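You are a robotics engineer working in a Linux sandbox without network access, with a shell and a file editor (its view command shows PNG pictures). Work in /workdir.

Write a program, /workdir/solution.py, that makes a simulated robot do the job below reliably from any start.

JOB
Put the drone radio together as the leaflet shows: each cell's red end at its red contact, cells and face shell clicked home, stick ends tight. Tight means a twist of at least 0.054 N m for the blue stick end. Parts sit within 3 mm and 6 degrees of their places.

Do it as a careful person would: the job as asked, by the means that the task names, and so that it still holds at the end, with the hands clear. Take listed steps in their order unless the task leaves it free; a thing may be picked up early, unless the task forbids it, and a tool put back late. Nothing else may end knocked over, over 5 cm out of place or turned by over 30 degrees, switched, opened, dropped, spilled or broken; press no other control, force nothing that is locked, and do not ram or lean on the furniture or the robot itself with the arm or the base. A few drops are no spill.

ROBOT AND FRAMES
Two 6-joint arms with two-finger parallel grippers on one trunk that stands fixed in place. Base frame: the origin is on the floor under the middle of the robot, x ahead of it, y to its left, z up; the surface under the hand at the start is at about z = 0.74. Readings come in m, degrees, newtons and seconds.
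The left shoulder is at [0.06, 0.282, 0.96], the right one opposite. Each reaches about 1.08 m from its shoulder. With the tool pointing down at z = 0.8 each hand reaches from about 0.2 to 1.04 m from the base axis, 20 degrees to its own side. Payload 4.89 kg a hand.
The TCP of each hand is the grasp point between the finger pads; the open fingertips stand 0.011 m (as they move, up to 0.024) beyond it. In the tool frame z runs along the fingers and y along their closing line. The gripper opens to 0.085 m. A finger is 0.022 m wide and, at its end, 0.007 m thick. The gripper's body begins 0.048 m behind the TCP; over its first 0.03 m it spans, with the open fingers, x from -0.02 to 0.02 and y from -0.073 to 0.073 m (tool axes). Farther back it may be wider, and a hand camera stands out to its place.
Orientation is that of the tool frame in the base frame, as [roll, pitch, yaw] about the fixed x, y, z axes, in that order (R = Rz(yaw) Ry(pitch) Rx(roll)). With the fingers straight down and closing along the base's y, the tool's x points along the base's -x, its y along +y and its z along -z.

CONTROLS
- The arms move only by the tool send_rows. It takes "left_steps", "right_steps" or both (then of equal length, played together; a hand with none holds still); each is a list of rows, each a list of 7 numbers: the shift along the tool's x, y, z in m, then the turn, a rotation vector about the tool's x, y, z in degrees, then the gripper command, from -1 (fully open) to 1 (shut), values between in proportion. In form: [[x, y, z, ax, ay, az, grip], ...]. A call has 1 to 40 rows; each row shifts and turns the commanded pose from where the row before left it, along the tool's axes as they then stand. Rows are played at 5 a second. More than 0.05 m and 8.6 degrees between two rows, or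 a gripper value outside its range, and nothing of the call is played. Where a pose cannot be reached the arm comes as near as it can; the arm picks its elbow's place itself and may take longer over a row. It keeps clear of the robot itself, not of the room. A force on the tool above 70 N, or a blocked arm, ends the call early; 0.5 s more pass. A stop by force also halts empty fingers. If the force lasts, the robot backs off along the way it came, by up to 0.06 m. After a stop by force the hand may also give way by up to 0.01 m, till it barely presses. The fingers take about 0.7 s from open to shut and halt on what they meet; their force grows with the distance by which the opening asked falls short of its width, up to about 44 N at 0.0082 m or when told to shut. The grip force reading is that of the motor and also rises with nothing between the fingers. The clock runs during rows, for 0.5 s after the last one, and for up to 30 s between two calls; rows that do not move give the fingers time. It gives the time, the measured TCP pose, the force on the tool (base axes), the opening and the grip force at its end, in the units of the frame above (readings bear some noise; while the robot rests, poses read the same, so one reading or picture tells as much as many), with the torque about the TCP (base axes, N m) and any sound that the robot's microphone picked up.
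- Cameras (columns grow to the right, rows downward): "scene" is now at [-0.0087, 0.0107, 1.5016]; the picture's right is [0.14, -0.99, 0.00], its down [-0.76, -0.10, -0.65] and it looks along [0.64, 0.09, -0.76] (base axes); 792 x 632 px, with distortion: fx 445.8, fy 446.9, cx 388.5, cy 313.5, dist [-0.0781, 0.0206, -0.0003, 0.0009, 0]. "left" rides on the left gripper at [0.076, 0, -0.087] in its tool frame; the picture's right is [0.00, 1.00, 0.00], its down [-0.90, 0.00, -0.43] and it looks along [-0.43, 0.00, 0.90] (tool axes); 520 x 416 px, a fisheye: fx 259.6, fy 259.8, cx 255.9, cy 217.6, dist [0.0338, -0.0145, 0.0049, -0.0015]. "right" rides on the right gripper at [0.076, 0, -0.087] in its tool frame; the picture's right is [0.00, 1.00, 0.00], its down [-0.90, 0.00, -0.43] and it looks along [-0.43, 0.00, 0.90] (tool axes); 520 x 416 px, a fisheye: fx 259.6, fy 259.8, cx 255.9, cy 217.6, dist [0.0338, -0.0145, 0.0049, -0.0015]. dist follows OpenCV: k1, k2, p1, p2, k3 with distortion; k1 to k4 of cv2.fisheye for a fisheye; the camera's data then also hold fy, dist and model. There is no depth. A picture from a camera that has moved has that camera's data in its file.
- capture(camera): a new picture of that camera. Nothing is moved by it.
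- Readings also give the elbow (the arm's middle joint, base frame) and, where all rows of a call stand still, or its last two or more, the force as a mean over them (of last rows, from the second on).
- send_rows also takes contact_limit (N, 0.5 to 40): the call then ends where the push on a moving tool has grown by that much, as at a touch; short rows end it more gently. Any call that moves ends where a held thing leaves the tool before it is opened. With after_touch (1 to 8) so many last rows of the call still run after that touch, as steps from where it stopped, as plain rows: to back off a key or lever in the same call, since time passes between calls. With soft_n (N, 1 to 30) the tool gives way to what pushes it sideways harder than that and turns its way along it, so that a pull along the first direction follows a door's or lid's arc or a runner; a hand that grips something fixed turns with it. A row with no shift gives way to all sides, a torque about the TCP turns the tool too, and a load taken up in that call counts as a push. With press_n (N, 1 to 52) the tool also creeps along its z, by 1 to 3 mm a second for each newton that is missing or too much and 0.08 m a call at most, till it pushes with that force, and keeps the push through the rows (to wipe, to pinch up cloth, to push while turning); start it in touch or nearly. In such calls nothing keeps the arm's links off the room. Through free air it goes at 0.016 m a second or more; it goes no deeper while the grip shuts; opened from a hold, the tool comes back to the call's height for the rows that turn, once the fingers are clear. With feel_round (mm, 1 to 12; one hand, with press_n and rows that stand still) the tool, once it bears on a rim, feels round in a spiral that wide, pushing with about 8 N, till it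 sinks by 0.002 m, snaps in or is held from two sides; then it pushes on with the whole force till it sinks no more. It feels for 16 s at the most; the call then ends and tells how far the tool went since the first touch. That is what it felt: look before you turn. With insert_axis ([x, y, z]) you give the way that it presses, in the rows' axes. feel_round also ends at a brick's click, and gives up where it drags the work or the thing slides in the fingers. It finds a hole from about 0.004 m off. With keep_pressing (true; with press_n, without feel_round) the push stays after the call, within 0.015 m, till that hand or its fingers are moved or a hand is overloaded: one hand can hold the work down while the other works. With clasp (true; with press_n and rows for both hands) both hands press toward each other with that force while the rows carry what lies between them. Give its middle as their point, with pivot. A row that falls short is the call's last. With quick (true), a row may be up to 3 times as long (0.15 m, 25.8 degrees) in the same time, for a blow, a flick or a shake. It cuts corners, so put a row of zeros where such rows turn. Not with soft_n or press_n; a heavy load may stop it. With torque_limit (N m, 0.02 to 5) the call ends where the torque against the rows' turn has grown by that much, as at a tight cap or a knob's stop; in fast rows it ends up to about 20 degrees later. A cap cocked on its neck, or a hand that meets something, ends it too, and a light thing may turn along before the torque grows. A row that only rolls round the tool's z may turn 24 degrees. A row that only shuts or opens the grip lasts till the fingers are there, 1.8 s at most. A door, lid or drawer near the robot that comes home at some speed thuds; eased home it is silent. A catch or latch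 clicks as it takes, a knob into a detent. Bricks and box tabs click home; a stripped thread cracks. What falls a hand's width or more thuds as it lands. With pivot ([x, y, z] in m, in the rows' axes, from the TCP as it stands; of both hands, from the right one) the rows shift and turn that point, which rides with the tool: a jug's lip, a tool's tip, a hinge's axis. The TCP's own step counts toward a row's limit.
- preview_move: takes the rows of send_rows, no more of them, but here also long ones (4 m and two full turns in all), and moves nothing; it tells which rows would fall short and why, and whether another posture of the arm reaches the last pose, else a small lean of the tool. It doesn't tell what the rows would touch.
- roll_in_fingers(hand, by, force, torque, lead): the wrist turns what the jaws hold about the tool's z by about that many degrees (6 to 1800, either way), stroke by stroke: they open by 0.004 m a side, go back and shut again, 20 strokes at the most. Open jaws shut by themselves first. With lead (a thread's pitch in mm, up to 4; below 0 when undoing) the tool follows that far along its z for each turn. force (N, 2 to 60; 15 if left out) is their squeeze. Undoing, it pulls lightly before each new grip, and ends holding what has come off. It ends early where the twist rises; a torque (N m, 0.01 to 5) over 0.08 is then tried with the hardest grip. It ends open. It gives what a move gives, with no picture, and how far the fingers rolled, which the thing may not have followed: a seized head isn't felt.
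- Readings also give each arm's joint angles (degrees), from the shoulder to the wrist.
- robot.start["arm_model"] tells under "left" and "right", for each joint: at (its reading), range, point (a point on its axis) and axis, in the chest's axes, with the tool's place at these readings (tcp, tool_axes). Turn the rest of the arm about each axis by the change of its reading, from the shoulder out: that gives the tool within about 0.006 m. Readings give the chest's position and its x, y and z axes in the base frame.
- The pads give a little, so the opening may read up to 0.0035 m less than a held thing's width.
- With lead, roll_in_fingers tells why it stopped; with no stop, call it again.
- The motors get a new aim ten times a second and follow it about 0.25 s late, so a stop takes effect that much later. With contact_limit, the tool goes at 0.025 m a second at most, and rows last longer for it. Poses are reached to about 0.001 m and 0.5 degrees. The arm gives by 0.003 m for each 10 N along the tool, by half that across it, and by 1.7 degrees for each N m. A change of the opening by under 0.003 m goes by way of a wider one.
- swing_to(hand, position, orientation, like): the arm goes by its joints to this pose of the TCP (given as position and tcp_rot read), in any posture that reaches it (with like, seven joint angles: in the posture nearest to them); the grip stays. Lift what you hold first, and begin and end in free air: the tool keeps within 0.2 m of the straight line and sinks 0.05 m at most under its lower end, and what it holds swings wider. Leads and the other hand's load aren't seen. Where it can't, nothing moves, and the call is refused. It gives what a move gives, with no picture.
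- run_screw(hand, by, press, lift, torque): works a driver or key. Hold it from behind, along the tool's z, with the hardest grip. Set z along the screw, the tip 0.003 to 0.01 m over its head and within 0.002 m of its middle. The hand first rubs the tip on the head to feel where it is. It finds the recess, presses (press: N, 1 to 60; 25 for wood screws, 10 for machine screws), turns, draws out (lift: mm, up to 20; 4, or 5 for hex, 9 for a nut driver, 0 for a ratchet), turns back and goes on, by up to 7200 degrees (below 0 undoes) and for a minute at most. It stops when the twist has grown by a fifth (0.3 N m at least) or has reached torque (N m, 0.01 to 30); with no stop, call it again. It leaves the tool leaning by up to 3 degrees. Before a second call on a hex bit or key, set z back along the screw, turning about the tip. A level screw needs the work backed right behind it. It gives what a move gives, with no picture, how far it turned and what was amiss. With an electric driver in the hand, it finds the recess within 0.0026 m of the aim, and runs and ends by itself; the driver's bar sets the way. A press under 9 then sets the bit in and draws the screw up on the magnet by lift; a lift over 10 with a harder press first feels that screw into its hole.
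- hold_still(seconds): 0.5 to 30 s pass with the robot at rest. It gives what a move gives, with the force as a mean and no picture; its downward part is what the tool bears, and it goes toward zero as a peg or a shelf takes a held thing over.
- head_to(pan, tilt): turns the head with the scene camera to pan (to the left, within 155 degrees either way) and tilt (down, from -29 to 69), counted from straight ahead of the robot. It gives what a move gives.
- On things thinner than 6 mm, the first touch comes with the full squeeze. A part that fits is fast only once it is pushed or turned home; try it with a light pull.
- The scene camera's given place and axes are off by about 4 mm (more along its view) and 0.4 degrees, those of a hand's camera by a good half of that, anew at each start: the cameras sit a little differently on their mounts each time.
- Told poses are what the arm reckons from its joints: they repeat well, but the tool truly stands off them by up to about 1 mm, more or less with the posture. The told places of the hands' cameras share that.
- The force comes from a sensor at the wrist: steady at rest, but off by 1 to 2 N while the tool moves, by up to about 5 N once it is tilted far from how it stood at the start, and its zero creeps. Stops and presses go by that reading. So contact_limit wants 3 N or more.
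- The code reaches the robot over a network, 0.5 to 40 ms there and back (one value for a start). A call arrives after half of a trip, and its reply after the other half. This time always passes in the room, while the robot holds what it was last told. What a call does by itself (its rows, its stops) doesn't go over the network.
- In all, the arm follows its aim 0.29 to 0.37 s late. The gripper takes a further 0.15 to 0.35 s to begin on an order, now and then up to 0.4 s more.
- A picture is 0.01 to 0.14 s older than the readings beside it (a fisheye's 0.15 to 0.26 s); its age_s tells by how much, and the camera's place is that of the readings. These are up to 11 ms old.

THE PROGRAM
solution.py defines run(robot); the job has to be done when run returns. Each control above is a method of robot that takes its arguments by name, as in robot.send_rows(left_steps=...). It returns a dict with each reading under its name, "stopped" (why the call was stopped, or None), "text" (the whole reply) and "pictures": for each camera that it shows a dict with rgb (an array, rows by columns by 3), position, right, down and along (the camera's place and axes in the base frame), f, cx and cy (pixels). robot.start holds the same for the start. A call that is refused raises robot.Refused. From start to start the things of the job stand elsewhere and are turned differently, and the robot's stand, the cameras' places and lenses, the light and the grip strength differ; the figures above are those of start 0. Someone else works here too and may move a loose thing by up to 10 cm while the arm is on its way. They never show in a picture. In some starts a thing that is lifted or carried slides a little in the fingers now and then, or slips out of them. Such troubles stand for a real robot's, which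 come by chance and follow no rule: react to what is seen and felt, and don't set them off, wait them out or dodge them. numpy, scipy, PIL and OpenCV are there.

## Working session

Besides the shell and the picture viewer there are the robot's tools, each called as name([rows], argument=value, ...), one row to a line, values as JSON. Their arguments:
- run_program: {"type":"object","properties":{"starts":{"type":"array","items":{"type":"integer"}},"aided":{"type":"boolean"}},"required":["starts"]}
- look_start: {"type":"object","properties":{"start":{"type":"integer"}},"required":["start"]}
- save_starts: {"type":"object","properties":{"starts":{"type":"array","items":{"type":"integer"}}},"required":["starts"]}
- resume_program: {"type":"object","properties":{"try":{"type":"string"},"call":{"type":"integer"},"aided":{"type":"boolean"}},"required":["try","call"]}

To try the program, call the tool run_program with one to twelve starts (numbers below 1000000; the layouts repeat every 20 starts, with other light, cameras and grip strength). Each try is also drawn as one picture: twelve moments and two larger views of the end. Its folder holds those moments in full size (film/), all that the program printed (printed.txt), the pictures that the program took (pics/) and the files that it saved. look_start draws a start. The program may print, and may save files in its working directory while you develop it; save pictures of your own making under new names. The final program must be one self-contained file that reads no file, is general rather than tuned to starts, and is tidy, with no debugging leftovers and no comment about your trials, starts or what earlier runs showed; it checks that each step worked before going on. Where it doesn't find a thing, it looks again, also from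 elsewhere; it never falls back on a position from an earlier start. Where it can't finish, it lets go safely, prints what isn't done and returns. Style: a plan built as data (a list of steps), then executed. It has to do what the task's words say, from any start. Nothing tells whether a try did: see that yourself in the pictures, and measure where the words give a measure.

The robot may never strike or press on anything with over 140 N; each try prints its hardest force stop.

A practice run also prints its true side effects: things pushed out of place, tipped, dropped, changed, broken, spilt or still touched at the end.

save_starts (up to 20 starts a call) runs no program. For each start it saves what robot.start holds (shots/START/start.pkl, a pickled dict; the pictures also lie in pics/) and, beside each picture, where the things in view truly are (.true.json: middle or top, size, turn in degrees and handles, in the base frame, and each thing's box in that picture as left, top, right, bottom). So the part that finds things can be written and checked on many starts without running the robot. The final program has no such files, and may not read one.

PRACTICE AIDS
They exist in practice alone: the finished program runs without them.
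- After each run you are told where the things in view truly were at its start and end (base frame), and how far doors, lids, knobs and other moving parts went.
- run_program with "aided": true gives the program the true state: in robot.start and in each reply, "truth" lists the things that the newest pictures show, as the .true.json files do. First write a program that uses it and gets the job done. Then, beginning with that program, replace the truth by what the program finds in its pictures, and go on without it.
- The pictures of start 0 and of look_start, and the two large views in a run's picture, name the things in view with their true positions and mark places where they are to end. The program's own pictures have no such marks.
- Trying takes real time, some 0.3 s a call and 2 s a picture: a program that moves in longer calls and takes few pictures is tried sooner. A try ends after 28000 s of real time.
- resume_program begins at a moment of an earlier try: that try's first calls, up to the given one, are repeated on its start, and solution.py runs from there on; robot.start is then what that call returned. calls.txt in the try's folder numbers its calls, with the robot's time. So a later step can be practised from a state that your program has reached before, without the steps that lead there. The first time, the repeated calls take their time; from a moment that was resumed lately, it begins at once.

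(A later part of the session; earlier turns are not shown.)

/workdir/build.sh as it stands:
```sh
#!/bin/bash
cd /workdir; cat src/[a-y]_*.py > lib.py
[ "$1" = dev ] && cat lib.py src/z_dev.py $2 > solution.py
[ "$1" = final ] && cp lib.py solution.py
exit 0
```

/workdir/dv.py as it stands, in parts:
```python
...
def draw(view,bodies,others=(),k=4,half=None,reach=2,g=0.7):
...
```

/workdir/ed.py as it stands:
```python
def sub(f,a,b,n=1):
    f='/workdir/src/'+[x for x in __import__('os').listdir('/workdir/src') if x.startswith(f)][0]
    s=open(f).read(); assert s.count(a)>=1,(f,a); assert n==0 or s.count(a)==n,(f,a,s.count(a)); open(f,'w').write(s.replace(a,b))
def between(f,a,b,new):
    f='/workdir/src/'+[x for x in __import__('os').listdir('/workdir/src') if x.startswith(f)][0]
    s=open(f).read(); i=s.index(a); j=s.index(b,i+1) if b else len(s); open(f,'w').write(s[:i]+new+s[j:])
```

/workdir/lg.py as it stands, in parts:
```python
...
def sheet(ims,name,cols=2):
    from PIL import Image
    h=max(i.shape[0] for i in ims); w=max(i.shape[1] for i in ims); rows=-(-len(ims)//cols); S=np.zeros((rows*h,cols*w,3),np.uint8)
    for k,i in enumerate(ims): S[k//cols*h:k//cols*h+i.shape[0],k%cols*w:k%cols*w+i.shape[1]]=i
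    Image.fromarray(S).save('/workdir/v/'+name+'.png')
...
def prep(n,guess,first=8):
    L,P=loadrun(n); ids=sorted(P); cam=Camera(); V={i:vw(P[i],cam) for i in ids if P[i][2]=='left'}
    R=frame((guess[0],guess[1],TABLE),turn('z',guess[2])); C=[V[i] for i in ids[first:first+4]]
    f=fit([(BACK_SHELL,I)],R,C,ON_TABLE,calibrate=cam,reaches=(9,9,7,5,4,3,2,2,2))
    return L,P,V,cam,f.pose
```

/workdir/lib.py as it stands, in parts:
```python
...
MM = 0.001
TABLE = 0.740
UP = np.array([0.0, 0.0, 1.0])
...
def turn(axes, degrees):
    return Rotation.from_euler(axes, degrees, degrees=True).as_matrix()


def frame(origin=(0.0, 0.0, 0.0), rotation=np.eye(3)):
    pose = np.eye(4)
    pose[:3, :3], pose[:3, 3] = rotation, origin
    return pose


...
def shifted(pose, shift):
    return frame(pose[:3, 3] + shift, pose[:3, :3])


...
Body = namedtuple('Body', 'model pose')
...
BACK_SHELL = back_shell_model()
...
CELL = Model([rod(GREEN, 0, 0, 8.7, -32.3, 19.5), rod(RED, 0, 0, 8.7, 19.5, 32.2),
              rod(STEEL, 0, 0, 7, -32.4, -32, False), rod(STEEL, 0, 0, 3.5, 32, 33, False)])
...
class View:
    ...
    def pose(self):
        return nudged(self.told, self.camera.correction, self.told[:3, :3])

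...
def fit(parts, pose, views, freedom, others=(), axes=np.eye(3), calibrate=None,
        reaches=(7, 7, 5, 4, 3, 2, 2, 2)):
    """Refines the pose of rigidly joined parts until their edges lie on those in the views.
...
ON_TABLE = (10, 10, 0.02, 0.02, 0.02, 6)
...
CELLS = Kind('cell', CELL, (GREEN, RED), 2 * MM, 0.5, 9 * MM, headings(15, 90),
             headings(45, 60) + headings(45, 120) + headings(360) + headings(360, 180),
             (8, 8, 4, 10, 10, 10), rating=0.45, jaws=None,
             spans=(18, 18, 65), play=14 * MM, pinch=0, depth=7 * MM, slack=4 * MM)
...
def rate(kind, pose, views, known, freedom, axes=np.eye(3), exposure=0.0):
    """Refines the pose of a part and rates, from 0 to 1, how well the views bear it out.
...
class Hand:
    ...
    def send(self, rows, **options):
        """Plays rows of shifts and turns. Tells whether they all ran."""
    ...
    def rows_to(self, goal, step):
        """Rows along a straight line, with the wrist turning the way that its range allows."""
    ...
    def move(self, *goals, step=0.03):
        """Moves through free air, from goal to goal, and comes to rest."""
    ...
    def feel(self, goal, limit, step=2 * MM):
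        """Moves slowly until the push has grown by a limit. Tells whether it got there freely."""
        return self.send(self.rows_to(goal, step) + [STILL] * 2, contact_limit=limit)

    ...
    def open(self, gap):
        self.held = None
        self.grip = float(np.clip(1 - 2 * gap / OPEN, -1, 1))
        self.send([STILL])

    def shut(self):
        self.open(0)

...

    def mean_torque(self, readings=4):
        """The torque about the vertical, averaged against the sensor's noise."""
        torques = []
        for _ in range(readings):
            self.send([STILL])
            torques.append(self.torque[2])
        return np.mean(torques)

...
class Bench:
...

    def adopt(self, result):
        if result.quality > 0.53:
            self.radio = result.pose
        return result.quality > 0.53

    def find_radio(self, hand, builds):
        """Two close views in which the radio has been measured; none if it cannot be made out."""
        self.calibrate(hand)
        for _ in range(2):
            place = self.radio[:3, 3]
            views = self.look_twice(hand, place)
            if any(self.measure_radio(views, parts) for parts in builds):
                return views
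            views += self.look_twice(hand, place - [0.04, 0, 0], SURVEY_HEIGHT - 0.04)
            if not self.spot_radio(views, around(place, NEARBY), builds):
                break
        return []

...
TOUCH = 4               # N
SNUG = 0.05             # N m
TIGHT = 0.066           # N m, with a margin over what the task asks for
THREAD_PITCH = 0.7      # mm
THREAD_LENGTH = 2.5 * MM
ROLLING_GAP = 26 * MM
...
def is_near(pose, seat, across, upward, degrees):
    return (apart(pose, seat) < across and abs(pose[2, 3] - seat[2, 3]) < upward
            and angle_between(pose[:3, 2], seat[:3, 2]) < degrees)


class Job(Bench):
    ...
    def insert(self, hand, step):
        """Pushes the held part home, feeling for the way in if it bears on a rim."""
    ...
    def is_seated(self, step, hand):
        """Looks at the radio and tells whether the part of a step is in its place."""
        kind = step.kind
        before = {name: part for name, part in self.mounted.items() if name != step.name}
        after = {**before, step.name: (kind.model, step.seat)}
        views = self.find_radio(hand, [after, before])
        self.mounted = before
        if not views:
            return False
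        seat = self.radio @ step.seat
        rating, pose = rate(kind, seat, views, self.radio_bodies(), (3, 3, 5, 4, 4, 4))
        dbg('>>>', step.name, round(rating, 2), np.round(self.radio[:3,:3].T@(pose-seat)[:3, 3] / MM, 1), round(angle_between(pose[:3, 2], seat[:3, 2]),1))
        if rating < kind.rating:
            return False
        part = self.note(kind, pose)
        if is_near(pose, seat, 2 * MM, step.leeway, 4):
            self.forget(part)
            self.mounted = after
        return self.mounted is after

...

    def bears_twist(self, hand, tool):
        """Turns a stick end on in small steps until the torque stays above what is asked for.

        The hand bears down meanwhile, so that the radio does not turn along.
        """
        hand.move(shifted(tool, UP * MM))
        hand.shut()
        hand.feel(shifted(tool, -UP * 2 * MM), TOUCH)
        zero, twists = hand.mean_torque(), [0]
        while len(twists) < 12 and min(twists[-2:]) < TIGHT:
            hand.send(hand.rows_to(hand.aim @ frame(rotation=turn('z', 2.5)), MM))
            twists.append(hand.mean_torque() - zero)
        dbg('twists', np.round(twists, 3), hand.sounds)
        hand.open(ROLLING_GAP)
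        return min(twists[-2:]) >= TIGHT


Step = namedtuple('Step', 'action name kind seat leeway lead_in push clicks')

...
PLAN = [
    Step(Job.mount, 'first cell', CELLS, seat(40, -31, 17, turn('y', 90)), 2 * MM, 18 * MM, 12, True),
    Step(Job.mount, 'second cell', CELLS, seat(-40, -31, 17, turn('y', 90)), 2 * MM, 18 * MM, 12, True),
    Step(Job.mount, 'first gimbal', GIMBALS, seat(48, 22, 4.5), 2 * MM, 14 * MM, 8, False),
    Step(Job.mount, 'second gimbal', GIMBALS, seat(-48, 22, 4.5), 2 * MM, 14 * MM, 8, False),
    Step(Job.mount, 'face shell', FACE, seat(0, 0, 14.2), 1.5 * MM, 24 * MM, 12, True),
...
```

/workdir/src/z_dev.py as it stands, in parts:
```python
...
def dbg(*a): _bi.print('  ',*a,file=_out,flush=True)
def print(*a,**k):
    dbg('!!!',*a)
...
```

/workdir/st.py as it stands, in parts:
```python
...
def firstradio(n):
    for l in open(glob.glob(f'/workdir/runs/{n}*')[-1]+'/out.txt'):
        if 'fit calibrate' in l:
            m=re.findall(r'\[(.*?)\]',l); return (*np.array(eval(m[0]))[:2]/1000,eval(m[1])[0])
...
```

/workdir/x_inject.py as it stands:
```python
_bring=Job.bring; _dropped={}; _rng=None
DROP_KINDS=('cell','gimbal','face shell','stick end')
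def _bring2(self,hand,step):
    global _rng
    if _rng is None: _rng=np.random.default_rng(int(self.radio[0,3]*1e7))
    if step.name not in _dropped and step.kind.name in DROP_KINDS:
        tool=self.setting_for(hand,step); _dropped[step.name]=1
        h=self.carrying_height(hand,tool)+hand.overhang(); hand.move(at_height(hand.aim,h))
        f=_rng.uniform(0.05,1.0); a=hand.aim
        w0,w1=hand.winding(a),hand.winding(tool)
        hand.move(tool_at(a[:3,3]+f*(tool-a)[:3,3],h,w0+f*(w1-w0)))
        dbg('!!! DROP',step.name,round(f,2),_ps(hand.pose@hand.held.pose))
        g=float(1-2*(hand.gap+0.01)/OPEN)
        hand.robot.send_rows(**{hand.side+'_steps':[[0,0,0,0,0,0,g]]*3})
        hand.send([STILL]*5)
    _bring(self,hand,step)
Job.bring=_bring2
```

```bash
cd /workdir && cat > /tmp/c4.py <<'EOF'
import sys; sys.path.insert(0,'/workdir')
from st import *
ims=[]
for n,i,nm in (('026_start203',37,0),('026_start206',60,1)):
    L,P,V,cam,R=prep(n,firstradio(n)); v=V[i]
    T=[t for t in P[i][3] if 'back' in t['name']][0]
    parts=[(BACK_SHELL,I)]+[(s.kind.model,s.seat) for s in PLAN[:nm]]
    cell=min([t for t in P[i][3] if 'lithium' in t['name']],key=lambda t:-t['centre'][2])
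    r,p=rate(CELLS,frame(cell['centre'],turn('yz',(90,cell['yaw']))),[v],[],(2,2,2,2,2,2))
    Rr=frame((T['centre'][0],T['centre'][1],TABLE),turn('z',T['yaw']))@frame((0,-0.0105,0))
    f=fit(parts,Rr,[v],ON_TABLE,[Body(CELL,p)]); print(f,ps(Rr))
    ims.append(draw(v,[Body(m,f.pose@q) for m,q in parts],[Body(CELL,p)],k=3,half=150,g=0.55))
sheet(ims,'a')
EOF
python /tmp/c4.py
```

```text
Fit(pose=array([[ 0.42,  0.91, -0.  ,  0.69],
       [-0.91,  0.42,  0.  ,  0.03],
       [ 0.  , -0.  ,  1.  ,  0.74],
       [ 0.  ,  0.  ,  0.  ,  1.  ]]), quality=np.float64(0.5621810942194009), edges=350) [691.48  31.56 740.  ] [  0.   0. -65.]
Fit(pose=array([[ 0.99, -0.15, -0.  ,  0.73],
       [ 0.15,  0.99,  0.  ,  0.08],
       [ 0.  , -0.  ,  1.  ,  0.74],
       [ 0.  ,  0.  ,  0.  ,  1.  ]]), quality=np.float64(0.5770227376457598), edges=236) [733.46  81.6  740.  ] [0. 0. 8.]
```

View /workdir/v/a.png

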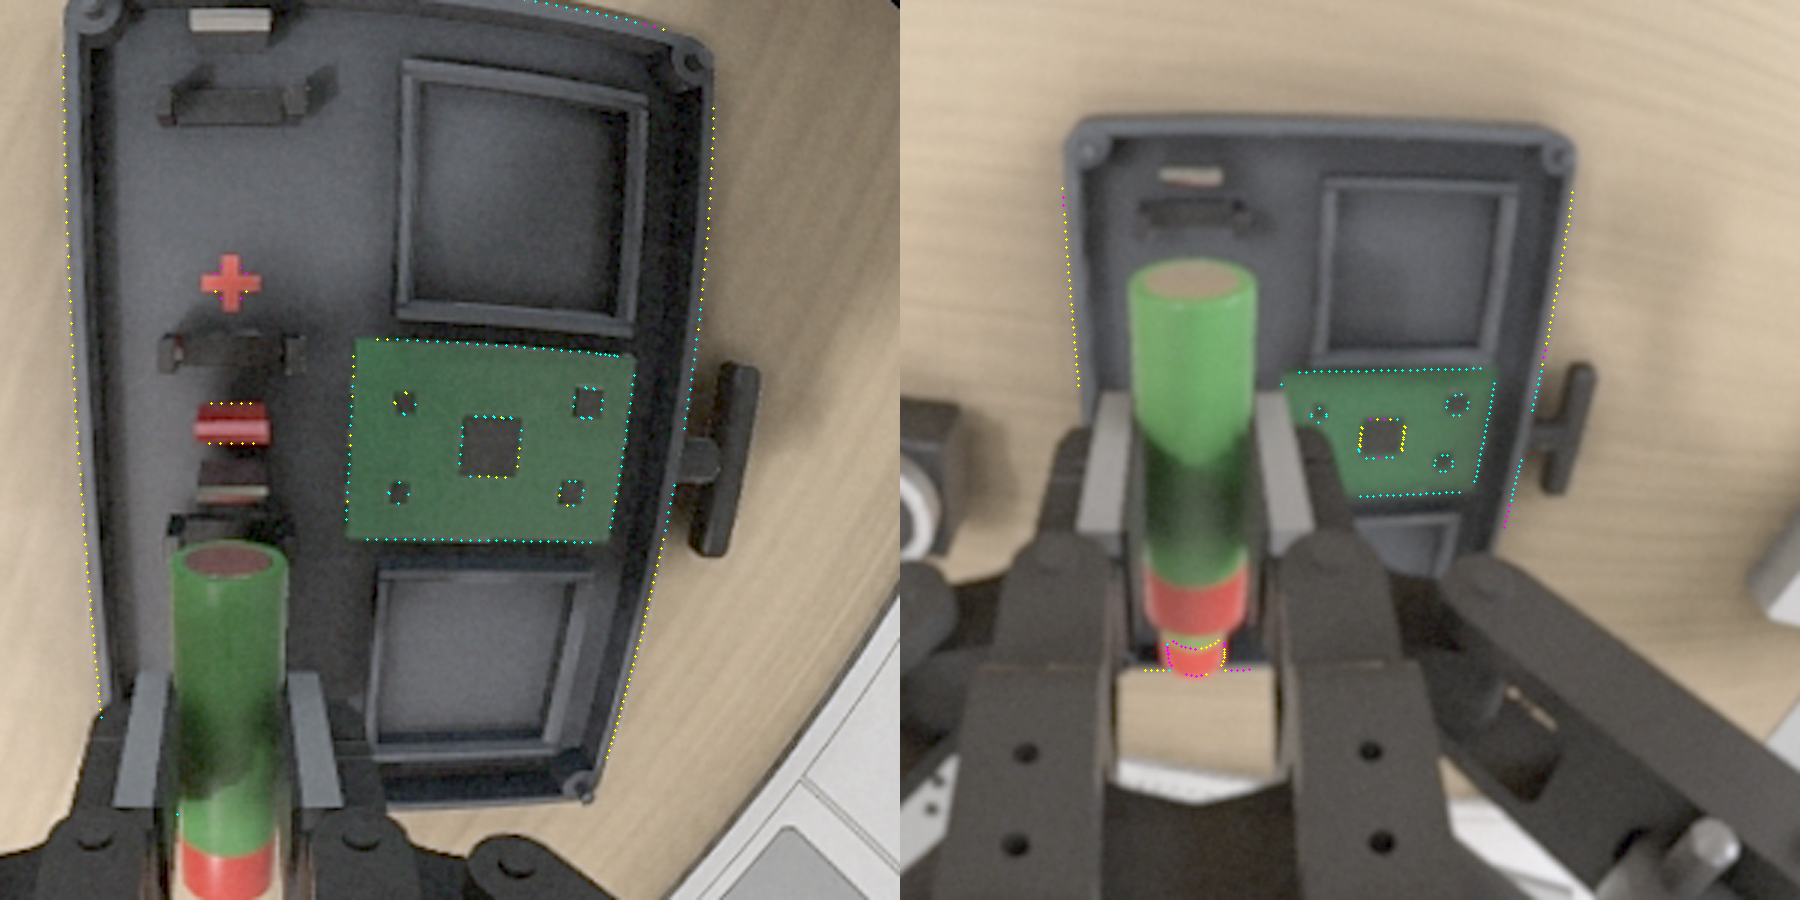

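```bash
cd /workdir && cat > /tmp/c5.py <<'EOF'
import glob,re,numpy as np
rows=[]
for d in sorted(glob.glob('/workdir/runs/02[3-6]*')):
    T=None
    for l in open(d+'/out.txt'):
        if l.startswith('   T'):
            m=re.search(r'shell\[(\d+),(-?\d+),(75[01])\]y(-?\d+)',l); T=m and (np.array([int(m[1]),int(m[2])]),int(m[4]))
        if 'fit measure_radio' in l and T:
            m=re.findall(r'\[(.*?)\]',l); p=np.array(eval(m[0]))[:2]; yaw=eval(m[1])[0]; q=float(l.split('q')[-1]); dd=np.linalg.norm(eval(m[2]))
            c=p+10.5*np.array([-np.sin(np.radians(yaw)),np.cos(np.radians(yaw))])
            rows.append((q,np.linalg.norm(c-T[0]),abs((yaw-T[1]+180)%360-180),int(l.split()[3]),dd,d[-12:]))
good=[r for r in rows if r[1]<2.5 and r[2]<2]; bad=[r for r in rows if not(r[1]<2.5 and r[2]<2)]
print(len(good),len(bad))
print('good low',[(r[0],r[3],r[5]) for r in sorted(good)[:25]])
print('bad high',[(r[0],round(r[1]),round(r[2]),r[3],round(r[4],1),r[5]) for r in sorted(bad)[-30:]])
EOF
python /tmp/c5.py
```

```text
754 34
good low [(0.14, 2, '025_start167'), (0.15, 2, '024_start145'), (0.15, 2, '025_start142'), (0.21, 2, '024_start133'), (0.24, 2, '025_start139'), (0.25, 2, '025_start136'), (0.26, 2, '024_start147'), (0.27, 2, '025_start155'), (0.27, 2, '025_start155'), (0.28, 2, '025_start141'), (0.28, 2, '025_start138'), (0.28, 2, '025_start138'), (0.28, 2, '025_start154'), (0.28, 2, '025_start142'), (0.32, 2, '026_start204'), (0.34, 2, '024_start145'), (0.56, 2, '025_start167'), (0.56, 1, '026_start203'), (0.58, 1, '026_start206'), (0.59, 1, '026_start203'), (0.62, 2, '025_start142'), (0.63, 2, '025_start137'), (0.63, 1, '026_start211'), (0.64, 2, '025_start139'), (0.64, 2, '024_start134')]
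bad high [(0.02, 186, 92, 2, np.float64(1.4), '024_start135'), (0.02, 217, 88, 2, np.float64(1.6), '024_start135'), (0.02, 217, 88, 2, np.float64(1.6), '024_start135'), (0.02, 217, 87, 2, np.float64(1.2), '024_start135'), (0.02, 218, 88, 2, np.float64(1.4), '024_start135'), (0.02, 218, 88, 2, np.float64(1.4), '024_start135'), (0.02, 219, 87, 2, np.float64(1.1), '024_start135'), (0.02, 219, 87, 2, np.float64(1.1), '024_start135'), (0.02, 219, 87, 2, np.float64(0.9), '024_start135'), (0.02, 219, 87, 2, np.float64(0.9), '024_start135'), (0.02, 221, 86, 2, np.float64(1.2), '024_start135'), (0.02, 221, 86, 2, np.float64(1.2), '024_start135'), (0.03, 42, 1, 2, np.float64(10.0), '025_start136'), (0.03, 100, 16, 2, np.float64(5.8), '025_start150'), (0.03, 100, 16, 2, np.float64(5.8), '025_start150'), (0.04, 65, 15, 2, np.float64(3.0), '025_start142'), (0.05, 43, 0, 2, np.float64(9.5), '025_start136'), (0.05, 45, 12, 2, np.float64(2.8), '024_start130'), (0.05, 65, 13, 2, np.float64(3.4), '025_start142'), (0.05, 122, 5, 2, np.float64(2.8), '024_start130'), (0.06, 122, 5, 2, np.float64(2.8), '024_start130'), (0.07, 41, 12, 2, np.float64(4.3), '024_start130'), (0.09, 4, 2, 2, np.float64(3.0), '024_start133'), (0.48, 7, 2, 2, np.float64(7.1), '024_start133'), (0.48, 8, 3, 2, np.float64(0.7), '024_start133'), (0.7, 3, 0, 1, np.float64(0.5), '025_start154'), (0.74, 4, 0, 1, np.float64(3.0), '025_start137'), (0.74, 4, 0, 1, np.float64(4.9), '025_start154'), (0.75, 3, 0, 1, np.float64(3.2), '025_start154'), (0.82, 5, 0, 1, np.float64(3.2), '024_start147')]
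```

```bash
cd /workdir && cat hs.py; python hs.py 026; for d in runs/026*; do echo -n "${d: -3} "; grep '^   held' $d/out.txt | head -4 | sed 's/   held [0-9.]* //; s/, /,/g' | tr '\n' '|'; echo; done
```

```text
import sys,re,glob,numpy as np
np.set_printoptions(precision=2,suppress=True,linewidth=200)
D={}; 
for f in sorted(sum([glob.glob(f'/workdir/runs/{p}*/out.txt') for p in sys.argv[1:]],[])):
    k=None
    for l in open(f):
        if 'open<shut<pick' in l:
            g=float(re.search(r' g([\d.]+)/',l)[1]); k={12:'face',14:'end',18:'cell',40:'gimbal',22:'face22'}.get(round(g/2)*2); H=[]; fr=False; press=None
        elif l.startswith('   held') and k:
            m=re.findall(r'\[(.*?)\]',l)
            if len(m)==2: H.append([float(l.split()[1]),*eval(m[0]),eval(m[1])[1]])
        elif ' insert<mount' in l and 'since the first' in l: fr=eval(re.search(r'touch: (\[.*?\])',l)[1])
        elif '>>>' in l and k and len(H)==2: D.setdefault(k,[]).append((H[0]+H[1],fr)); k=None
        elif '!!!' in l: k=None
for k,v in D.items():
    A=np.array([a for a,_ in v]); F=np.array([f for _,f in v if f]).reshape(-1,3)*1000
    print(k,len(A),'feel_round',len(F),F.mean(0) if len(F) else '')
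    for q in (10,50,90): print('   ',q,np.percentile(A,q,axis=0))
cell 24 feel_round 1 [ 0.  -2.7  0. ]
    10 [ 0.71 -0.27  0.   -0.97 -1.86  0.69 -0.1   0.   -0.5  -0.2 ]
    50 [ 0.79  0.4   0.2  -0.5  -0.15  0.78 -0.    0.   -0.1   0.1 ]
    90 [0.87 1.32 0.57 0.37 2.11 0.88 0.2  0.1  0.17 0.6 ]
gimbal 24 feel_round 0 
    10 [ 0.55 -0.17  0.   -0.4  -1.    0.64 -0.1   0.   -0.2  -0.17]
    50 [ 0.69  0.1   0.25 -0.2  -0.6   0.72  0.05  0.   -0.05  0.05]
    90 [ 0.75  0.37  0.6   0.24 -0.33  0.76  0.1  -0.    0.1   0.27]
face 9 feel_round 2 [-1.45 -0.1  -5.05]
    10 [ 0.59  0.04 -0.02 -0.42 -0.2   0.73 -0.02  0.    0.1  -0.42]
    50 [0.61 0.4  0.2  0.   0.   0.8  0.   0.   0.1  0.  ]
    90 [0.65 0.78 0.32 0.14 0.12 0.81 0.12 0.1  3.98 0.1 ]
end 24 feel_round 3 [-1.53  1.53 -5.1 ]
    10 [ 0.78 -0.37 -0.1  -0.57 -0.38  0.86 -0.1  -0.1  -0.27 -0.58]
    50 [ 0.94  0.2   0.1   0.    0.65  0.95 -0.    0.1  -0.1   0.45]
    90 [0.97 0.57 0.4  0.47 1.34 0.98 0.34 0.3  0.27 0.9 ]
face22 3 feel_round 1 [-0.9  1.3 -5.1]
    10 [ 0.6  -0.38  0.18 -0.1  -0.4   0.78 -0.1   0.02  0.32  0.  ]
    50 [ 0.6 -0.3  0.5 -0.1  0.   0.8 -0.1  0.1  0.4  0. ]
    90 [ 0.66 -0.22  0.58  0.22 -0.    0.83 -0.02  0.1   0.4   0.08]
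200 [-0.3,0.1,-0.5] [0.1,0.0,0.0]|[-0.1,0.0,0.1] [0.0,0.1,0.0]|[-0.6,0.2,0.3] [0.2,3.4,-0.0]|[0.1,0.0,-0.1] [0.0,-0.0,0.0]|
201 [-0.0,0.3,-0.4] [-0.2,-0.3,-0.0]|[-0.1,-0.0,0.2] [0.0,-0.4,-0.0]|[0.8,0.3,0.4] [-0.0,-1.3,-0.0]|[0.0,-0.0,-0.1] [0.2,0.2,-0.0]|
202 [0.9,0.1,-0.4] [-0.1,-0.1,0.0]|[0.1,-0.0,-0.2] [0.0,0.5,-0.0]|[0.7,0.1,-1.0] [0.0,-0.6,-0.0]|[0.0,0.0,-0.1] [-0.1,0.3,0.0]|
203 [-0.7,0.2,0.3] [0.3,0.3,0.0]|[-0.0,-0.0,-0.1] [0.1,0.1,0.0]|[0.6,0.2,-0.9] [0.2,0.5,-0.0]|[0.2,-0.0,-0.5] [0.0,0.4,-0.0]|
204 [0.7,-0.3,-0.6] [-0.1,-0.6,0.0]|[0.2,0.0,-0.5] [0.0,0.5,-0.0]|[1.5,-0.2,-0.8] [0.2,-2.2,-0.0]|[0.1,-0.0,-0.2] [-0.0,0.2,0.0]|
205 [-0.1,0.5,-0.5] [0.3,1.9,0.0]|[-0.0,0.0,-0.0] [0.0,-0.1,0.0]|[0.5,0.5,-0.6] [0.2,-0.2,0.0]|[-0.0,0.0,-0.0] [-0.0,-0.0,-0.0]|
206 [0.1,0.8,-0.7] [0.4,1.7,0.0]|[0.3,0.1,-0.6] [-0.0,0.6,-0.0]|[0.4,0.7,-1.2] [-0.0,1.1,-0.0]|[0.4,0.1,-0.8] [-0.1,0.7,-0.0]|
207 [0.3,0.2,-0.2] [-0.2,-0.5,-0.0]|[-0.0,-0.0,0.1] [0.1,0.1,-0.0]|[-0.2,0.2,0.4] [-0.2,2.9,-0.0]|[-0.0,0.0,0.0] [-0.1,-0.1,-0.0]|
208 [0.9,-0.0,-0.5] [0.4,-1.3,-0.0]|[0.0,-0.0,-0.1] [0.0,-0.0,-0.0]|[1.5,0.0,-0.5] [0.3,-2.4,-0.0]|[0.1,-0.0,-0.4] [-0.0,0.6,0.0]|
209 [0.2,0.5,-0.6] [-0.1,-0.7,-0.0]|[-0.2,0.1,0.2] [-0.1,-0.2,0.0]|[-0.1,0.6,1.3] [-0.1,2.2,-0.0]|[-0.1,0.1,0.2] [-0.1,-0.2,-0.0]|
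210 [0.4,0.2,0.1] [0.1,-0.5,0.0]|[0.0,0.0,-0.3] [0.0,0.4,-0.0]|[0.7,0.4,-0.9] [-0.3,-0.1,0.0]|[-0.0,0.1,-0.0] [-0.1,0.1,0.0]|
211 [0.2,0.3,-1.0] [0.2,1.7,-0.0]|[0.2,-0.0,-0.5] [0.1,0.8,0.0]|[1.8,0.4,-0.7] [0.0,-2.1,0.0]|[0.2,-0.0,-0.1] [0.0,-0.3,-0.0]|
```

```bash
cd /workdir && python - <<'EOF'
from ed import *
between('f_',"    def adopt(","    def find_radio",'''    def adopt(self, result):
        good = result.quality > 0.45
        if good:
            self.radio = result.pose
        return good

''')
sub('g_',"is_near(pose, seat, 2 * MM, step.leeway, 4)","is_near(pose, seat, 2.8 * MM, step.leeway, 4)")
sub('g_',"4.5), 2 * MM, 14 * MM","4.5), 3 * MM, 14 * MM",2)
sub('g_','''TIGHT = 0.066           # N m, with a margin over what the task asks for
''','''TIGHT = 0.054           # N m
''')
between('g_',"    def bears_twist(","Step = namedtuple",'''    def bears_twist(self, hand, tool):
        """Turns a stick end on in small steps, with the hardest grip, and tells whether it is tight.

        It stops when the torque is well above what is asked for; a weak grip slips sooner.
        """
        hand.move(shifted(tool, UP * MM))
        zero, twists = hand.mean_torque(10), [0]
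        hand.shut()
        hand.feel(shifted(tool, -UP * 2 * MM), TOUCH)
        while len(twists) < 10 and min(twists[-2:]) < 1.3 * TIGHT:
            hand.send(hand.rows_to(hand.aim @ frame(rotation=turn('z', 2.5)), MM))
            twists.append(hand.mean_torque(4) - zero)
        dbg('twists', np.round(twists, 3), 'F', hand.gap)
        hand.open(ROLLING_GAP)
        return min(twists[-2:]) >= 1.3 * TIGHT or np.mean(twists[3:]) >= TIGHT


''')
sub('e_',"def mean_torque(self, readings=4):","def mean_torque(self, readings):")
EOF
./build.sh dev x_inject.py && python -c "import solution"
```

```text
(no output)
```

run_program(starts=[137,139,150,207,212,213,214,215,216,218], aided=true)

```text
start 137: the program ran to its end; ended at 1871 s after 587 calls; force stops 0; side effects: none; picture: runs/027_start137/film.png
truly, at the start (base frame, m): radio back shell middle [0.63, 0.142, 0.751], turned -135.0 degrees; stick gimbal middle [0.746, -0.109, 0.762], turned 50.0 degrees; stick gimbal middle [0.526, -0.14, 0.762], turned 113.0 degrees; lithium cell middle [0.46, 0.281, 0.749], turned -129.0 degrees; lithium cell middle [0.472, 0.059, 0.757], turned -85.0 degrees; radio face shell middle [0.615, 0.34, 0.757], turned 4.0 degrees; blue stick end middle [0.607, -0.006, 0.749], turned 125.0 degrees; blue stick end middle [0.703, -0.018, 0.749], turned 143.0 degrees; red plug middle [0.57, -0.222, 0.746], turned 180.0 degrees; peg block middle [0.62, -0.085, 0.747], turned -90.0 degrees; cell rest middle [0.467, 0.111, 0.749], turned -85.0 degrees; yellow plug middle [0.625, -0.28, 0.746], turned 180.0 degrees; blue plug middle [0.515, -0.267, 0.746], turned 180.0 degrees; green plug middle [0.46, -0.23, 0.746], turned 180.0 degrees; radio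 leaflet middle [0.91, 0.187, 0.873], turned -96.0 degrees; purple spacer middle [0.538, 0.561, 0.763], turned -90.0 degrees
truly, at the end (base frame, m): radio back shell middle [0.632, 0.141, 0.751], turned -135.0 degrees; stick gimbal middle [0.606, 0.099, 0.766], turned 45.0 degrees; stick gimbal middle [0.656, 0.064, 0.766], turned 45.0 degrees; lithium cell middle [0.63, 0.198, 0.757], turned -134.0 degrees; lithium cell middle [0.574, 0.141, 0.757], turned -134.0 degrees; radio face shell middle [0.615, 0.34, 0.757], turned 4.0 degrees; blue stick end middle [0.607, -0.006, 0.749], turned 125.0 degrees; blue stick end middle [0.703, -0.018, 0.749], turned 143.0 degrees; cell rest middle [0.467, 0.111, 0.749], turned -85.0 degrees; peg block middle [0.62, -0.085, 0.747], turned -90.0 degrees; radio leaflet middle [0.91, 0.187, 0.873], turned -96.0 degrees; red plug middle [0.57, -0.222, 0.746], turned 180.0 degrees; green plug middle [0.46, -0.23, 0.746], turned 180.0 degrees; yellow plug middle [0.625, -0.28, 0.746], turned 180.0 degrees; blue plug middle [0.515, -0.267, 0.746], turned 180.0 degrees
CRASH ot.capture(camera=self.side)['pictures'][self.side]
              ~~~~~~~~~~~~~~~~~~^^^^^^^^^^^^^^^^^^
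  File "solution.py", line 1598, in f
    if _tm.time()-_T0>3300: raise RuntimeError('dev time limit')
                            ^^^^^^^^^^^^^^^^^^^^^^^^^^^^^^^^^^^^
RuntimeError: dev time limit

start 139: the program ran to its end; ended at 1188 s after 524 calls; force stops 0; side effects: none; picture: runs/027_start139/film.png
truly, at the start (base frame, m): radio back shell middle [0.622, 0.12, 0.751], turned -83.0 degrees; stick gimbal middle [0.426, 0.009, 0.762], turned -49.0 degrees; stick gimbal middle [0.54, -0.149, 0.762], turned 156.0 degrees; lithium cell middle [0.449, 0.301, 0.751], turned 30.0 degrees; lithium cell middle [0.467, 0.189, 0.757], turned -64.0 degrees; radio face shell middle [0.599, 0.334, 0.757], turned -90.0 degrees; blue stick end middle [0.406, -0.097, 0.749], turned -109.0 degrees; blue stick end middle [0.709, -0.145, 0.749], turned -5.0 degrees; cell rest middle [0.444, 0.235, 0.749], turned -64.0 degrees; red plug middle [0.52, -0.222, 0.746], turned 180.0 degrees; peg block middle [0.57, -0.085, 0.747], turned -90.0 degrees; yellow plug middle [0.575, -0.28, 0.746], turned 180.0 degrees; blue plug middle [0.465, -0.267, 0.746], turned 180.0 degrees; green plug middle [0.41, -0.23, 0.746], turned 180.0 degrees; radio leaflet middle [0.83, 0.139, 0.873], turned -89.0 degrees; purple spacer middle [0.488, 0.561, 0.763], turned -90.0 degrees
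truly, at the end (base frame, m): radio back shell middle [0.622, 0.119, 0.751], turned -83.0 degrees; stick gimbal middle [0.639, 0.072, 0.766], turned -85.0 degrees; stick gimbal middle [0.628, 0.168, 0.766], turned -175.0 degrees; radio face shell middle [0.612, 0.118, 0.771], turned -83.0 degrees; blue stick end middle [0.628, 0.168, 0.79], turned -90.0 degrees; blue stick end middle [0.639, 0.072, 0.79], turned 82.0 degrees; purple spacer middle [0.488, 0.561, 0.763], turned -90.0 degrees; brass thumb nut middle [0.488, 0.609, 0.753], turned -90.0 degrees; purple spacer middle [0.538, 0.561, 0.763], turned -90.0 degrees; brass thumb nut middle [0.538, 0.609, 0.753], turned -90.0 degrees; orange motor arm middle [0.483, 0.724, 0.757], turned -90.0 degrees; purple spacer middle [0.588, 0.561, 0.763], turned -90.0 degrees; brass thumb nut middle [0.588, 0.609, 0.753], turned -90.0 degrees; peg board middle [0.588, 0.585, 0.747], turned -90.0 degrees; silver motor arm middle [0.548, 0.724, 0.757], turned -90.0 degrees; purple spacer middle [0.638, 0.561, 0.763], turned -90.0 degrees

start 150: the program ran to its end; ended at 1437 s after 655 calls; force stops 0; side effects: none; picture: runs/027_start150/film.png
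truly, at the start (base frame, m): radio back shell middle [0.667, 0.069, 0.751], turned -90.0 degrees; stick gimbal middle [0.676, -0.079, 0.762], turned -18.0 degrees; stick gimbal middle [0.429, 0.095, 0.762], turned -23.0 degrees; lithium cell middle [0.543, 0.073, 0.752], turned 18.0 degrees; lithium cell middle [0.441, -0.007, 0.749], turned -75.0 degrees; radio face shell middle [0.532, 0.278, 0.757], turned -151.0 degrees; blue stick end middle [0.51, -0.124, 0.749], turned 41.0 degrees; blue stick end middle [0.664, -0.239, 0.749], turned 149.0 degrees; red plug middle [0.57, -0.272, 0.746], turned 180.0 degrees; peg block middle [0.62, -0.135, 0.747], turned -90.0 degrees; green plug middle [0.46, -0.28, 0.746], turned 180.0 degrees; blue plug middle [0.515, -0.317, 0.746], turned 180.0 degrees; cell rest middle [0.51, 0.019, 0.749], turned -99.0 degrees; yellow plug middle [0.625, -0.33, 0.746], turned 180.0 degrees; purple spacer middle [0.588, 0.511, 0.763], turned -90.0 degrees; purple spacer middle [0.538, 0.511, 0.763], turned -90.0 degrees
truly, at the end (base frame, m): radio back shell middle [0.666, 0.068, 0.751], turned -95.0 degrees; stick gimbal middle [0.674, 0.019, 0.766], turned -5.0 degrees; stick gimbal middle [0.681, 0.115, 0.766], turned -96.0 degrees; radio face shell middle [0.656, 0.069, 0.771], turned -95.0 degrees; blue stick end middle [0.674, 0.019, 0.79], turned 18.0 degrees; blue stick end middle [0.681, 0.115, 0.79], turned -98.0 degrees; purple spacer middle [0.538, 0.511, 0.763], turned -90.0 degrees; brass thumb nut middle [0.538, 0.559, 0.753], turned -90.0 degrees; purple spacer middle [0.588, 0.511, 0.763], turned -90.0 degrees; orange motor arm middle [0.533, 0.674, 0.757], turned -90.0 degrees; brass thumb nut middle [0.588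, 0.559, 0.753], turned -90.0 degrees; blue plug middle [0.515, -0.317, 0.746], turned 180.0 degrees; green plug middle [0.46, -0.28, 0.746], turned 180.0 degrees; purple spacer middle [0.638, 0.511, 0.763], turned -90.0 degrees; silver motor arm middle [0.598, 0.674, 0.757], turned -90.0 degrees; brass thumb nut middle [0.638, 0.559, 0.753], turned -90.0 degrees

start 207: the program ran to its end; ended at 1347 s after 687 calls; force stops 0; side effects: none; picture: runs/027_start207/film.png
truly, at the start (base frame, m): radio back shell middle [0.579, 0.168, 0.751], turned -94.0 degrees; stick gimbal middle [0.425, -0.01, 0.762], turned -31.0 degrees; stick gimbal middle [0.42, -0.157, 0.762], turned 13.0 degrees; lithium cell middle [0.423, 0.291, 0.749], turned -89.0 degrees; lithium cell middle [0.414, 0.066, 0.751], turned -177.0 degrees; radio face shell middle [0.599, 0.419, 0.757], turned 79.0 degrees; blue stick end middle [0.537, 0.051, 0.749], turned -145.0 degrees; blue stick end middle [0.538, -0.045, 0.749], turned 34.0 degrees; purple spacer middle [0.638, 0.561, 0.763], turned -90.0 degrees; peg block middle [0.57, -0.085, 0.747], turned -90.0 degrees; red plug middle [0.52, -0.222, 0.746], turned 180.0 degrees; red antenna middle [0.688, 0.609, 0.777], turned -90.0 degrees; purple spacer middle [0.588, 0.561, 0.763], turned -90.0 degrees; yellow plug middle [0.575, -0.28, 0.746], turned 180.0 degrees; blue plug middle [0.465, -0.267, 0.746], turned 180.0 degrees; purple spacer middle [0.538, 0.561, 0.763], turned -90.0 degrees
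truly, at the end (base frame, m): radio back shell middle [0.596, 0.229, 0.751], turned -94.0 degrees; stick gimbal middle [0.605, 0.18, 0.766], turned 85.0 degrees; stick gimbal middle [0.611, 0.276, 0.766], turned 85.0 degrees; radio face shell middle [0.586, 0.23, 0.771], turned -94.0 degrees; blue stick end middle [0.605, 0.18, 0.79], turned -159.0 degrees; blue stick end middle [0.611, 0.276, 0.79], turned 33.0 degrees; purple spacer middle [0.488, 0.561, 0.763], turned -90.0 degrees; brass thumb nut middle [0.488, 0.609, 0.753], turned -90.0 degrees; purple spacer middle [0.538, 0.561, 0.763], turned -90.0 degrees; brass thumb nut middle [0.538, 0.609, 0.753], turned -90.0 degrees; purple spacer middle [0.588, 0.561, 0.763], turned -90.0 degrees; orange motor arm middle [0.483, 0.724, 0.757], turned -90.0 degrees; brass thumb nut middle [0.588, 0.609, 0.753], turned -90.0 degrees; peg board middle [0.588, 0.585, 0.747], turned -90.0 degrees; silver motor arm middle [0.548, 0.724, 0.757], turned -90.0 degrees; purple spacer middle [0.638, 0.561, 0.763], turned -90.0 degrees

start 212: the program ran to its end; ended at 1116 s after 471 calls; force stops 0; side effects: none; picture: runs/027_start212/film.png
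truly, at the start (base frame, m): radio back shell middle [0.688, 0.125, 0.751], turned 72.0 degrees; stick gimbal middle [0.519, -0.011, 0.762], turned 122.0 degrees; stick gimbal middle [0.771, -0.072, 0.762], turned -138.0 degrees; lithium cell middle [0.553, 0.364, 0.749], turned -139.0 degrees; lithium cell middle [0.541, 0.115, 0.757], turned -89.0 degrees; radio face shell middle [0.707, 0.434, 0.757], turned 42.0 degrees; blue stick end middle [0.587, -0.046, 0.749], turned 122.0 degrees; blue stick end middle [0.729, -0.011, 0.749], turned -78.0 degrees; blue plug middle [0.565, -0.217, 0.746], turned 180.0 degrees; yellow plug middle [0.675, -0.23, 0.746], turned 180.0 degrees; red plug middle [0.62, -0.172, 0.746], turned 180.0 degrees; green plug middle [0.51, -0.18, 0.746], turned 180.0 degrees; peg block middle [0.67, -0.035, 0.747], turned -90.0 degrees; cell rest middle [0.539, 0.167, 0.749], turned -89.0 degrees; wiring chart middle [0.99, -0.4, 0.923], turned -90.0 degrees
truly, at the end (base frame, m): radio back shell middle [0.694, 0.12, 0.751], turned 73.0 degrees; stick gimbal middle [0.697, 0.17, 0.766], turned 162.0 degrees; stick gimbal middle [0.669, 0.078, 0.766], turned -18.0 degrees; radio face shell middle [0.704, 0.117, 0.771], turned 73.0 degrees; blue stick end middle [0.669, 0.078, 0.79], turned 73.0 degrees; blue stick end middle [0.697, 0.17, 0.79], turned -7.0 degrees; purple spacer middle [0.588, 0.611, 0.763], turned -90.0 degrees; brass thumb nut middle [0.588, 0.659, 0.753], turned -90.0 degrees; purple spacer middle [0.638, 0.611, 0.763], turned -90.0 degrees

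start 213: the program ran to its end; ended at 2473 s after 962 calls; force stops 0; side effects: none; picture: runs/027_start213/film.png
truly, at the start (base frame, m): radio back shell middle [0.67, 0.183, 0.751], turned -80.0 degrees; stick gimbal middle [0.51, -0.017, 0.762], turned 2.0 degrees; stick gimbal middle [0.667, 0.025, 0.762], turned 47.0 degrees; lithium cell middle [0.502, 0.202, 0.751], turned -14.0 degrees; lithium cell middle [0.519, 0.063, 0.749], turned 178.0 degrees; radio face shell middle [0.652, 0.36, 0.757], turned -3.0 degrees; blue stick end middle [0.623, -0.122, 0.749], turned -74.0 degrees; blue stick end middle [0.779, 0.029, 0.749], turned -69.0 degrees; red plug middle [0.62, -0.172, 0.746], turned 180.0 degrees; blue plug middle [0.565, -0.217, 0.746], turned 180.0 degrees; peg block middle [0.67, -0.035, 0.747], turned -90.0 degrees; green plug middle [0.51, -0.18, 0.746], turned 180.0 degrees; yellow plug middle [0.675, -0.23, 0.746], turned 180.0 degrees; cell rest middle [0.533, 0.182, 0.749], turned -86.0 degrees; purple spacer middle [0.638, 0.611, 0.763], turned -90.0 degrees; purple spacer middle [0.688, 0.611, 0.763], turned -90.0 degrees
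truly, at the end (base frame, m): radio back shell middle [0.673, 0.175, 0.751], turned -79.0 degrees; stick gimbal middle [0.708, 0.166, 0.764], turned -72.0 degrees; stick gimbal middle [0.675, 0.224, 0.766], turned 11.0 degrees; radio face shell middle [0.667, 0.169, 0.782], turned -80.0 degrees; blue stick end middle [0.623, -0.122, 0.749], turned -74.0 degrees; blue stick end middle [0.779, 0.029, 0.749], turned -69.0 degrees; cell rest middle [0.533, 0.182, 0.749], turned -86.0 degrees; peg block middle [0.67, -0.035, 0.747], turned -90.0 degrees; radio leaflet middle [0.946, 0.217, 0.873], turned -101.0 degrees; red plug middle [0.62, -0.172, 0.746], turned 180.0 degrees; green plug middle [0.51, -0.18, 0.746], turned 180.0 degrees; blue plug middle [0.565, -0.217, 0.746], turned 180.0 degrees
CRASH ^^^^^^^^
  File "solution.py", line 886, in call
    reply = getattr(self.robot, control)(**arguments)
  File "solution.py", line 1598, in f
    if _tm.time()-_T0>3300: raise RuntimeError('dev time limit')
                            ^^^^^^^^^^^^^^^^^^^^^^^^^^^^^^^^^^^^
RuntimeError: dev time limit

start 214: the program ran to its end; ended at 1061 s after 498 calls; force stops 0; side effects: none; picture: runs/027_start214/film.png
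truly, at the start (base frame, m): radio back shell middle [0.589, 0.148, 0.751], turned -90.0 degrees; stick gimbal middle [0.433, 0.018, 0.762], turned -57.0 degrees; stick gimbal middle [0.474, 0.359, 0.762], turned -109.0 degrees; lithium cell middle [0.468, 0.242, 0.752], turned 161.0 degrees; lithium cell middle [0.367, 0.102, 0.749], turned 77.0 degrees; radio face shell middle [0.597, 0.356, 0.757], turned -96.0 degrees; blue stick end middle [0.462, -0.054, 0.749], turned -144.0 degrees; blue stick end middle [0.658, -0.014, 0.749], turned 164.0 degrees; peg block middle [0.57, -0.035, 0.747], turned -90.0 degrees; red plug middle [0.52, -0.172, 0.746], turned 180.0 degrees; yellow plug middle [0.575, -0.23, 0.746], turned 180.0 degrees; blue plug middle [0.465, -0.217, 0.746], turned 180.0 degrees; green plug middle [0.41, -0.18, 0.746], turned 180.0 degrees; purple spacer middle [0.488, 0.611, 0.763], turned -90.0 degrees; purple spacer middle [0.538, 0.611, 0.763], turned -90.0 degrees; purple spacer middle [0.588, 0.611, 0.763], turned -90.0 degrees
truly, at the end (base frame, m): radio back shell middle [0.589, 0.144, 0.751], turned -92.0 degrees; stick gimbal middle [0.599, 0.096, 0.766], turned -3.0 degrees; stick gimbal middle [0.603, 0.192, 0.766], turned -93.0 degrees; radio face shell middle [0.579, 0.144, 0.771], turned -92.0 degrees; blue stick end middle [0.603, 0.192, 0.79], turned 150.0 degrees; blue stick end middle [0.599, 0.096, 0.79], turned 114.0 degrees; purple spacer middle [0.488, 0.611, 0.763], turned -90.0 degrees; purple spacer middle [0.538, 0.611, 0.763], turned -90.0 degrees; brass thumb nut middle [0.538, 0.659, 0.753], turned -90.0 degrees; purple spacer middle [0.588, 0.611, 0.763], turned -90.0 degrees; brass thumb nut middle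 [0.588, 0.659, 0.753], turned -90.0 degrees; peg board middle [0.588, 0.635, 0.747], turned -90.0 degrees; purple spacer middle [0.638, 0.611, 0.763], turned -90.0 degrees; silver motor arm middle [0.548, 0.774, 0.757], turned -90.0 degrees

start 215: the program ran to its end; ended at 972 s after 447 calls; force stops 0; side effects: none; picture: runs/027_start215/film.png
truly, at the start (base frame, m): radio back shell middle [0.578, 0.048, 0.751], turned -96.0 degrees; stick gimbal middle [0.451, -0.117, 0.762], turned -179.0 degrees; stick gimbal middle [0.472, -0.193, 0.762], turned -151.0 degrees; lithium cell middle [0.417, 0.111, 0.751], turned -137.0 degrees; lithium cell middle [0.385, -0.011, 0.749], turned -132.0 degrees; radio face shell middle [0.547, 0.318, 0.757], turned -59.0 degrees; blue stick end middle [0.537, -0.125, 0.749], turned -45.0 degrees; blue stick end middle [0.642, -0.081, 0.759], turned -37.0 degrees; cell rest middle [0.45, 0.079, 0.749], turned -88.0 degrees; yellow plug middle [0.575, -0.33, 0.746], turned 180.0 degrees; radio leaflet middle [0.828, 0.138, 0.873], turned -93.0 degrees; red plug middle [0.52, -0.272, 0.746], turned 180.0 degrees; blue plug middle [0.465, -0.317, 0.746], turned 180.0 degrees; peg block middle [0.663, -0.097, 0.747], turned -104.0 degrees; wiring chart middle [0.89, -0.5, 0.923], turned -90.0 degrees; green plug middle [0.41, -0.28, 0.746], turned 180.0 degrees
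truly, at the end (base frame, m): radio back shell middle [0.578, 0.048, 0.751], turned -97.0 degrees; stick gimbal middle [0.584, -0.001, 0.766], turned 172.0 degrees; stick gimbal middle [0.596, 0.094, 0.766], turned 172.0 degrees; radio face shell middle [0.568, 0.049, 0.771], turned -97.0 degrees; blue stick end middle [0.596, 0.094, 0.79], turned -85.0 degrees; blue stick end middle [0.584, -0.001, 0.79], turned 7.0 degrees; purple spacer middle [0.488, 0.511, 0.763], turned -90.0 degrees; brass thumb nut middle [0.488, 0.559, 0.753], turned -90.0 degrees; purple spacer middle [0.538, 0.511, 0.763], turned -90.0 degrees; brass thumb nut middle [0.538, 0.559, 0.753], turned -90.0 degrees; orange motor arm middle [0.483, 0.674, 0.757], turned -90.0 degrees; purple spacer middle [0.588, 0.511, 0.763], turned -90.0 degrees; brass thumb nut middle [0.588, 0.559, 0.753], turned -90.0 degrees; silver motor arm middle [0.548, 0.674, 0.757], turned -90.0 degrees; blue plug middle [0.465, -0.317, 0.746], turned 180.0 degrees; peg board middle [0.588, 0.535, 0.747], turned -90.0 degrees

start 216: the program ran to its end; ended at 1083 s after 455 calls; force stops 0; side effects: none; picture: runs/027_start216/film.png
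truly, at the start (base frame, m): radio back shell middle [0.674, 0.152, 0.751], turned 104.0 degrees; stick gimbal middle [0.464, -0.047, 0.762], turned -87.0 degrees; stick gimbal middle [0.65, -0.004, 0.762], turned -152.0 degrees; lithium cell middle [0.464, 0.16, 0.752], turned -180.0 degrees; lithium cell middle [0.55, -0.003, 0.749], turned -73.0 degrees; radio face shell middle [0.642, 0.399, 0.757], turned -65.0 degrees; blue stick end middle [0.689, -0.181, 0.749], turned 162.0 degrees; blue stick end middle [0.727, -0.048, 0.749], turned -63.0 degrees; red plug middle [0.57, -0.222, 0.746], turned 180.0 degrees; cell rest middle [0.482, 0.11, 0.749], turned -91.0 degrees; peg block middle [0.62, -0.085, 0.747], turned -90.0 degrees; green plug middle [0.46, -0.23, 0.746], turned 180.0 degrees; blue plug middle [0.515, -0.267, 0.746], turned 180.0 degrees; yellow plug middle [0.625, -0.28, 0.746], turned 180.0 degrees; radio leaflet middle [0.894, 0.182, 0.873], turned -89.0 degrees; purple spacer middle [0.588, 0.561, 0.763], turned -90.0 degrees
truly, at the end (base frame, m): radio back shell middle [0.68, 0.149, 0.751], turned 104.0 degrees; stick gimbal middle [0.681, 0.1, 0.766], turned 13.0 degrees; stick gimbal middle [0.657, 0.193, 0.766], turned -167.0 degrees; radio face shell middle [0.69, 0.152, 0.771], turned 104.0 degrees; blue stick end middle [0.681, 0.1, 0.79], turned 165.0 degrees; blue stick end middle [0.657, 0.193, 0.79], turned 60.0 degrees; purple spacer middle [0.538, 0.561, 0.763], turned -90.0 degrees; brass thumb nut middle [0.538, 0.609, 0.753], turned -90.0 degrees; purple spacer middle [0.588, 0.561, 0.763], turned -90.0 degrees; brass thumb nut middle [0.588, 0.609, 0.753], turned -90.0 degrees; orange motor arm middle [0.533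, 0.724, 0.757], turned -90.0 degrees; purple spacer middle [0.638, 0.561, 0.763], turned -90.0 degrees; brass thumb nut middle [0.638, 0.609, 0.753], turned -90.0 degrees; peg board middle [0.638, 0.585, 0.747], turned -90.0 degrees; silver motor arm middle [0.598, 0.724, 0.757], turned -90.0 degrees

start 218: the program ran to its end; ended at 1093 s after 447 calls; force stops 0; side effects: none; picture: runs/027_start218/film.png
truly, at the start (base frame, m): radio back shell middle [0.751, 0.069, 0.751], turned -91.0 degrees; stick gimbal middle [0.597, -0.121, 0.762], turned -118.0 degrees; stick gimbal middle [0.828, -0.1, 0.762], turned 6.0 degrees; lithium cell middle [0.578, 0.207, 0.749], turned 163.0 degrees; lithium cell middle [0.616, -0.016, 0.749], turned 109.0 degrees; radio face shell middle [0.684, 0.281, 0.757], turned -8.0 degrees; blue stick end middle [0.665, -0.089, 0.749], turned -134.0 degrees; blue stick end middle [0.728, -0.184, 0.749], turned 19.0 degrees; red plug middle [0.67, -0.272, 0.746], turned 180.0 degrees; green plug middle [0.56, -0.28, 0.746], turned 180.0 degrees; blue plug middle [0.615, -0.317, 0.746], turned 180.0 degrees; peg block middle [0.72, -0.135, 0.747], turned -90.0 degrees; purple spacer middle [0.688, 0.511, 0.763], turned -90.0 degrees; yellow plug middle [0.725, -0.33, 0.746], turned 180.0 degrees; purple spacer middle [0.638, 0.511, 0.763], turned -90.0 degrees; purple spacer middle [0.738, 0.511, 0.763], turned -90.0 degrees
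truly, at the end (base frame, m): radio back shell middle [0.75, 0.068, 0.751], turned -92.0 degrees; stick gimbal middle [0.763, 0.116, 0.766], turned -93.0 degrees; stick gimbal middle [0.76, 0.02, 0.766], turned 88.0 degrees; radio face shell middle [0.739, 0.069, 0.771], turned -92.0 degrees; blue stick end middle [0.76, 0.02, 0.79], turned 150.0 degrees; blue stick end middle [0.763, 0.116, 0.79], turned -54.0 degrees; purple spacer middle [0.638, 0.511, 0.763], turned -90.0 degrees; brass thumb nut middle [0.638, 0.559, 0.753], turned -90.0 degrees
```

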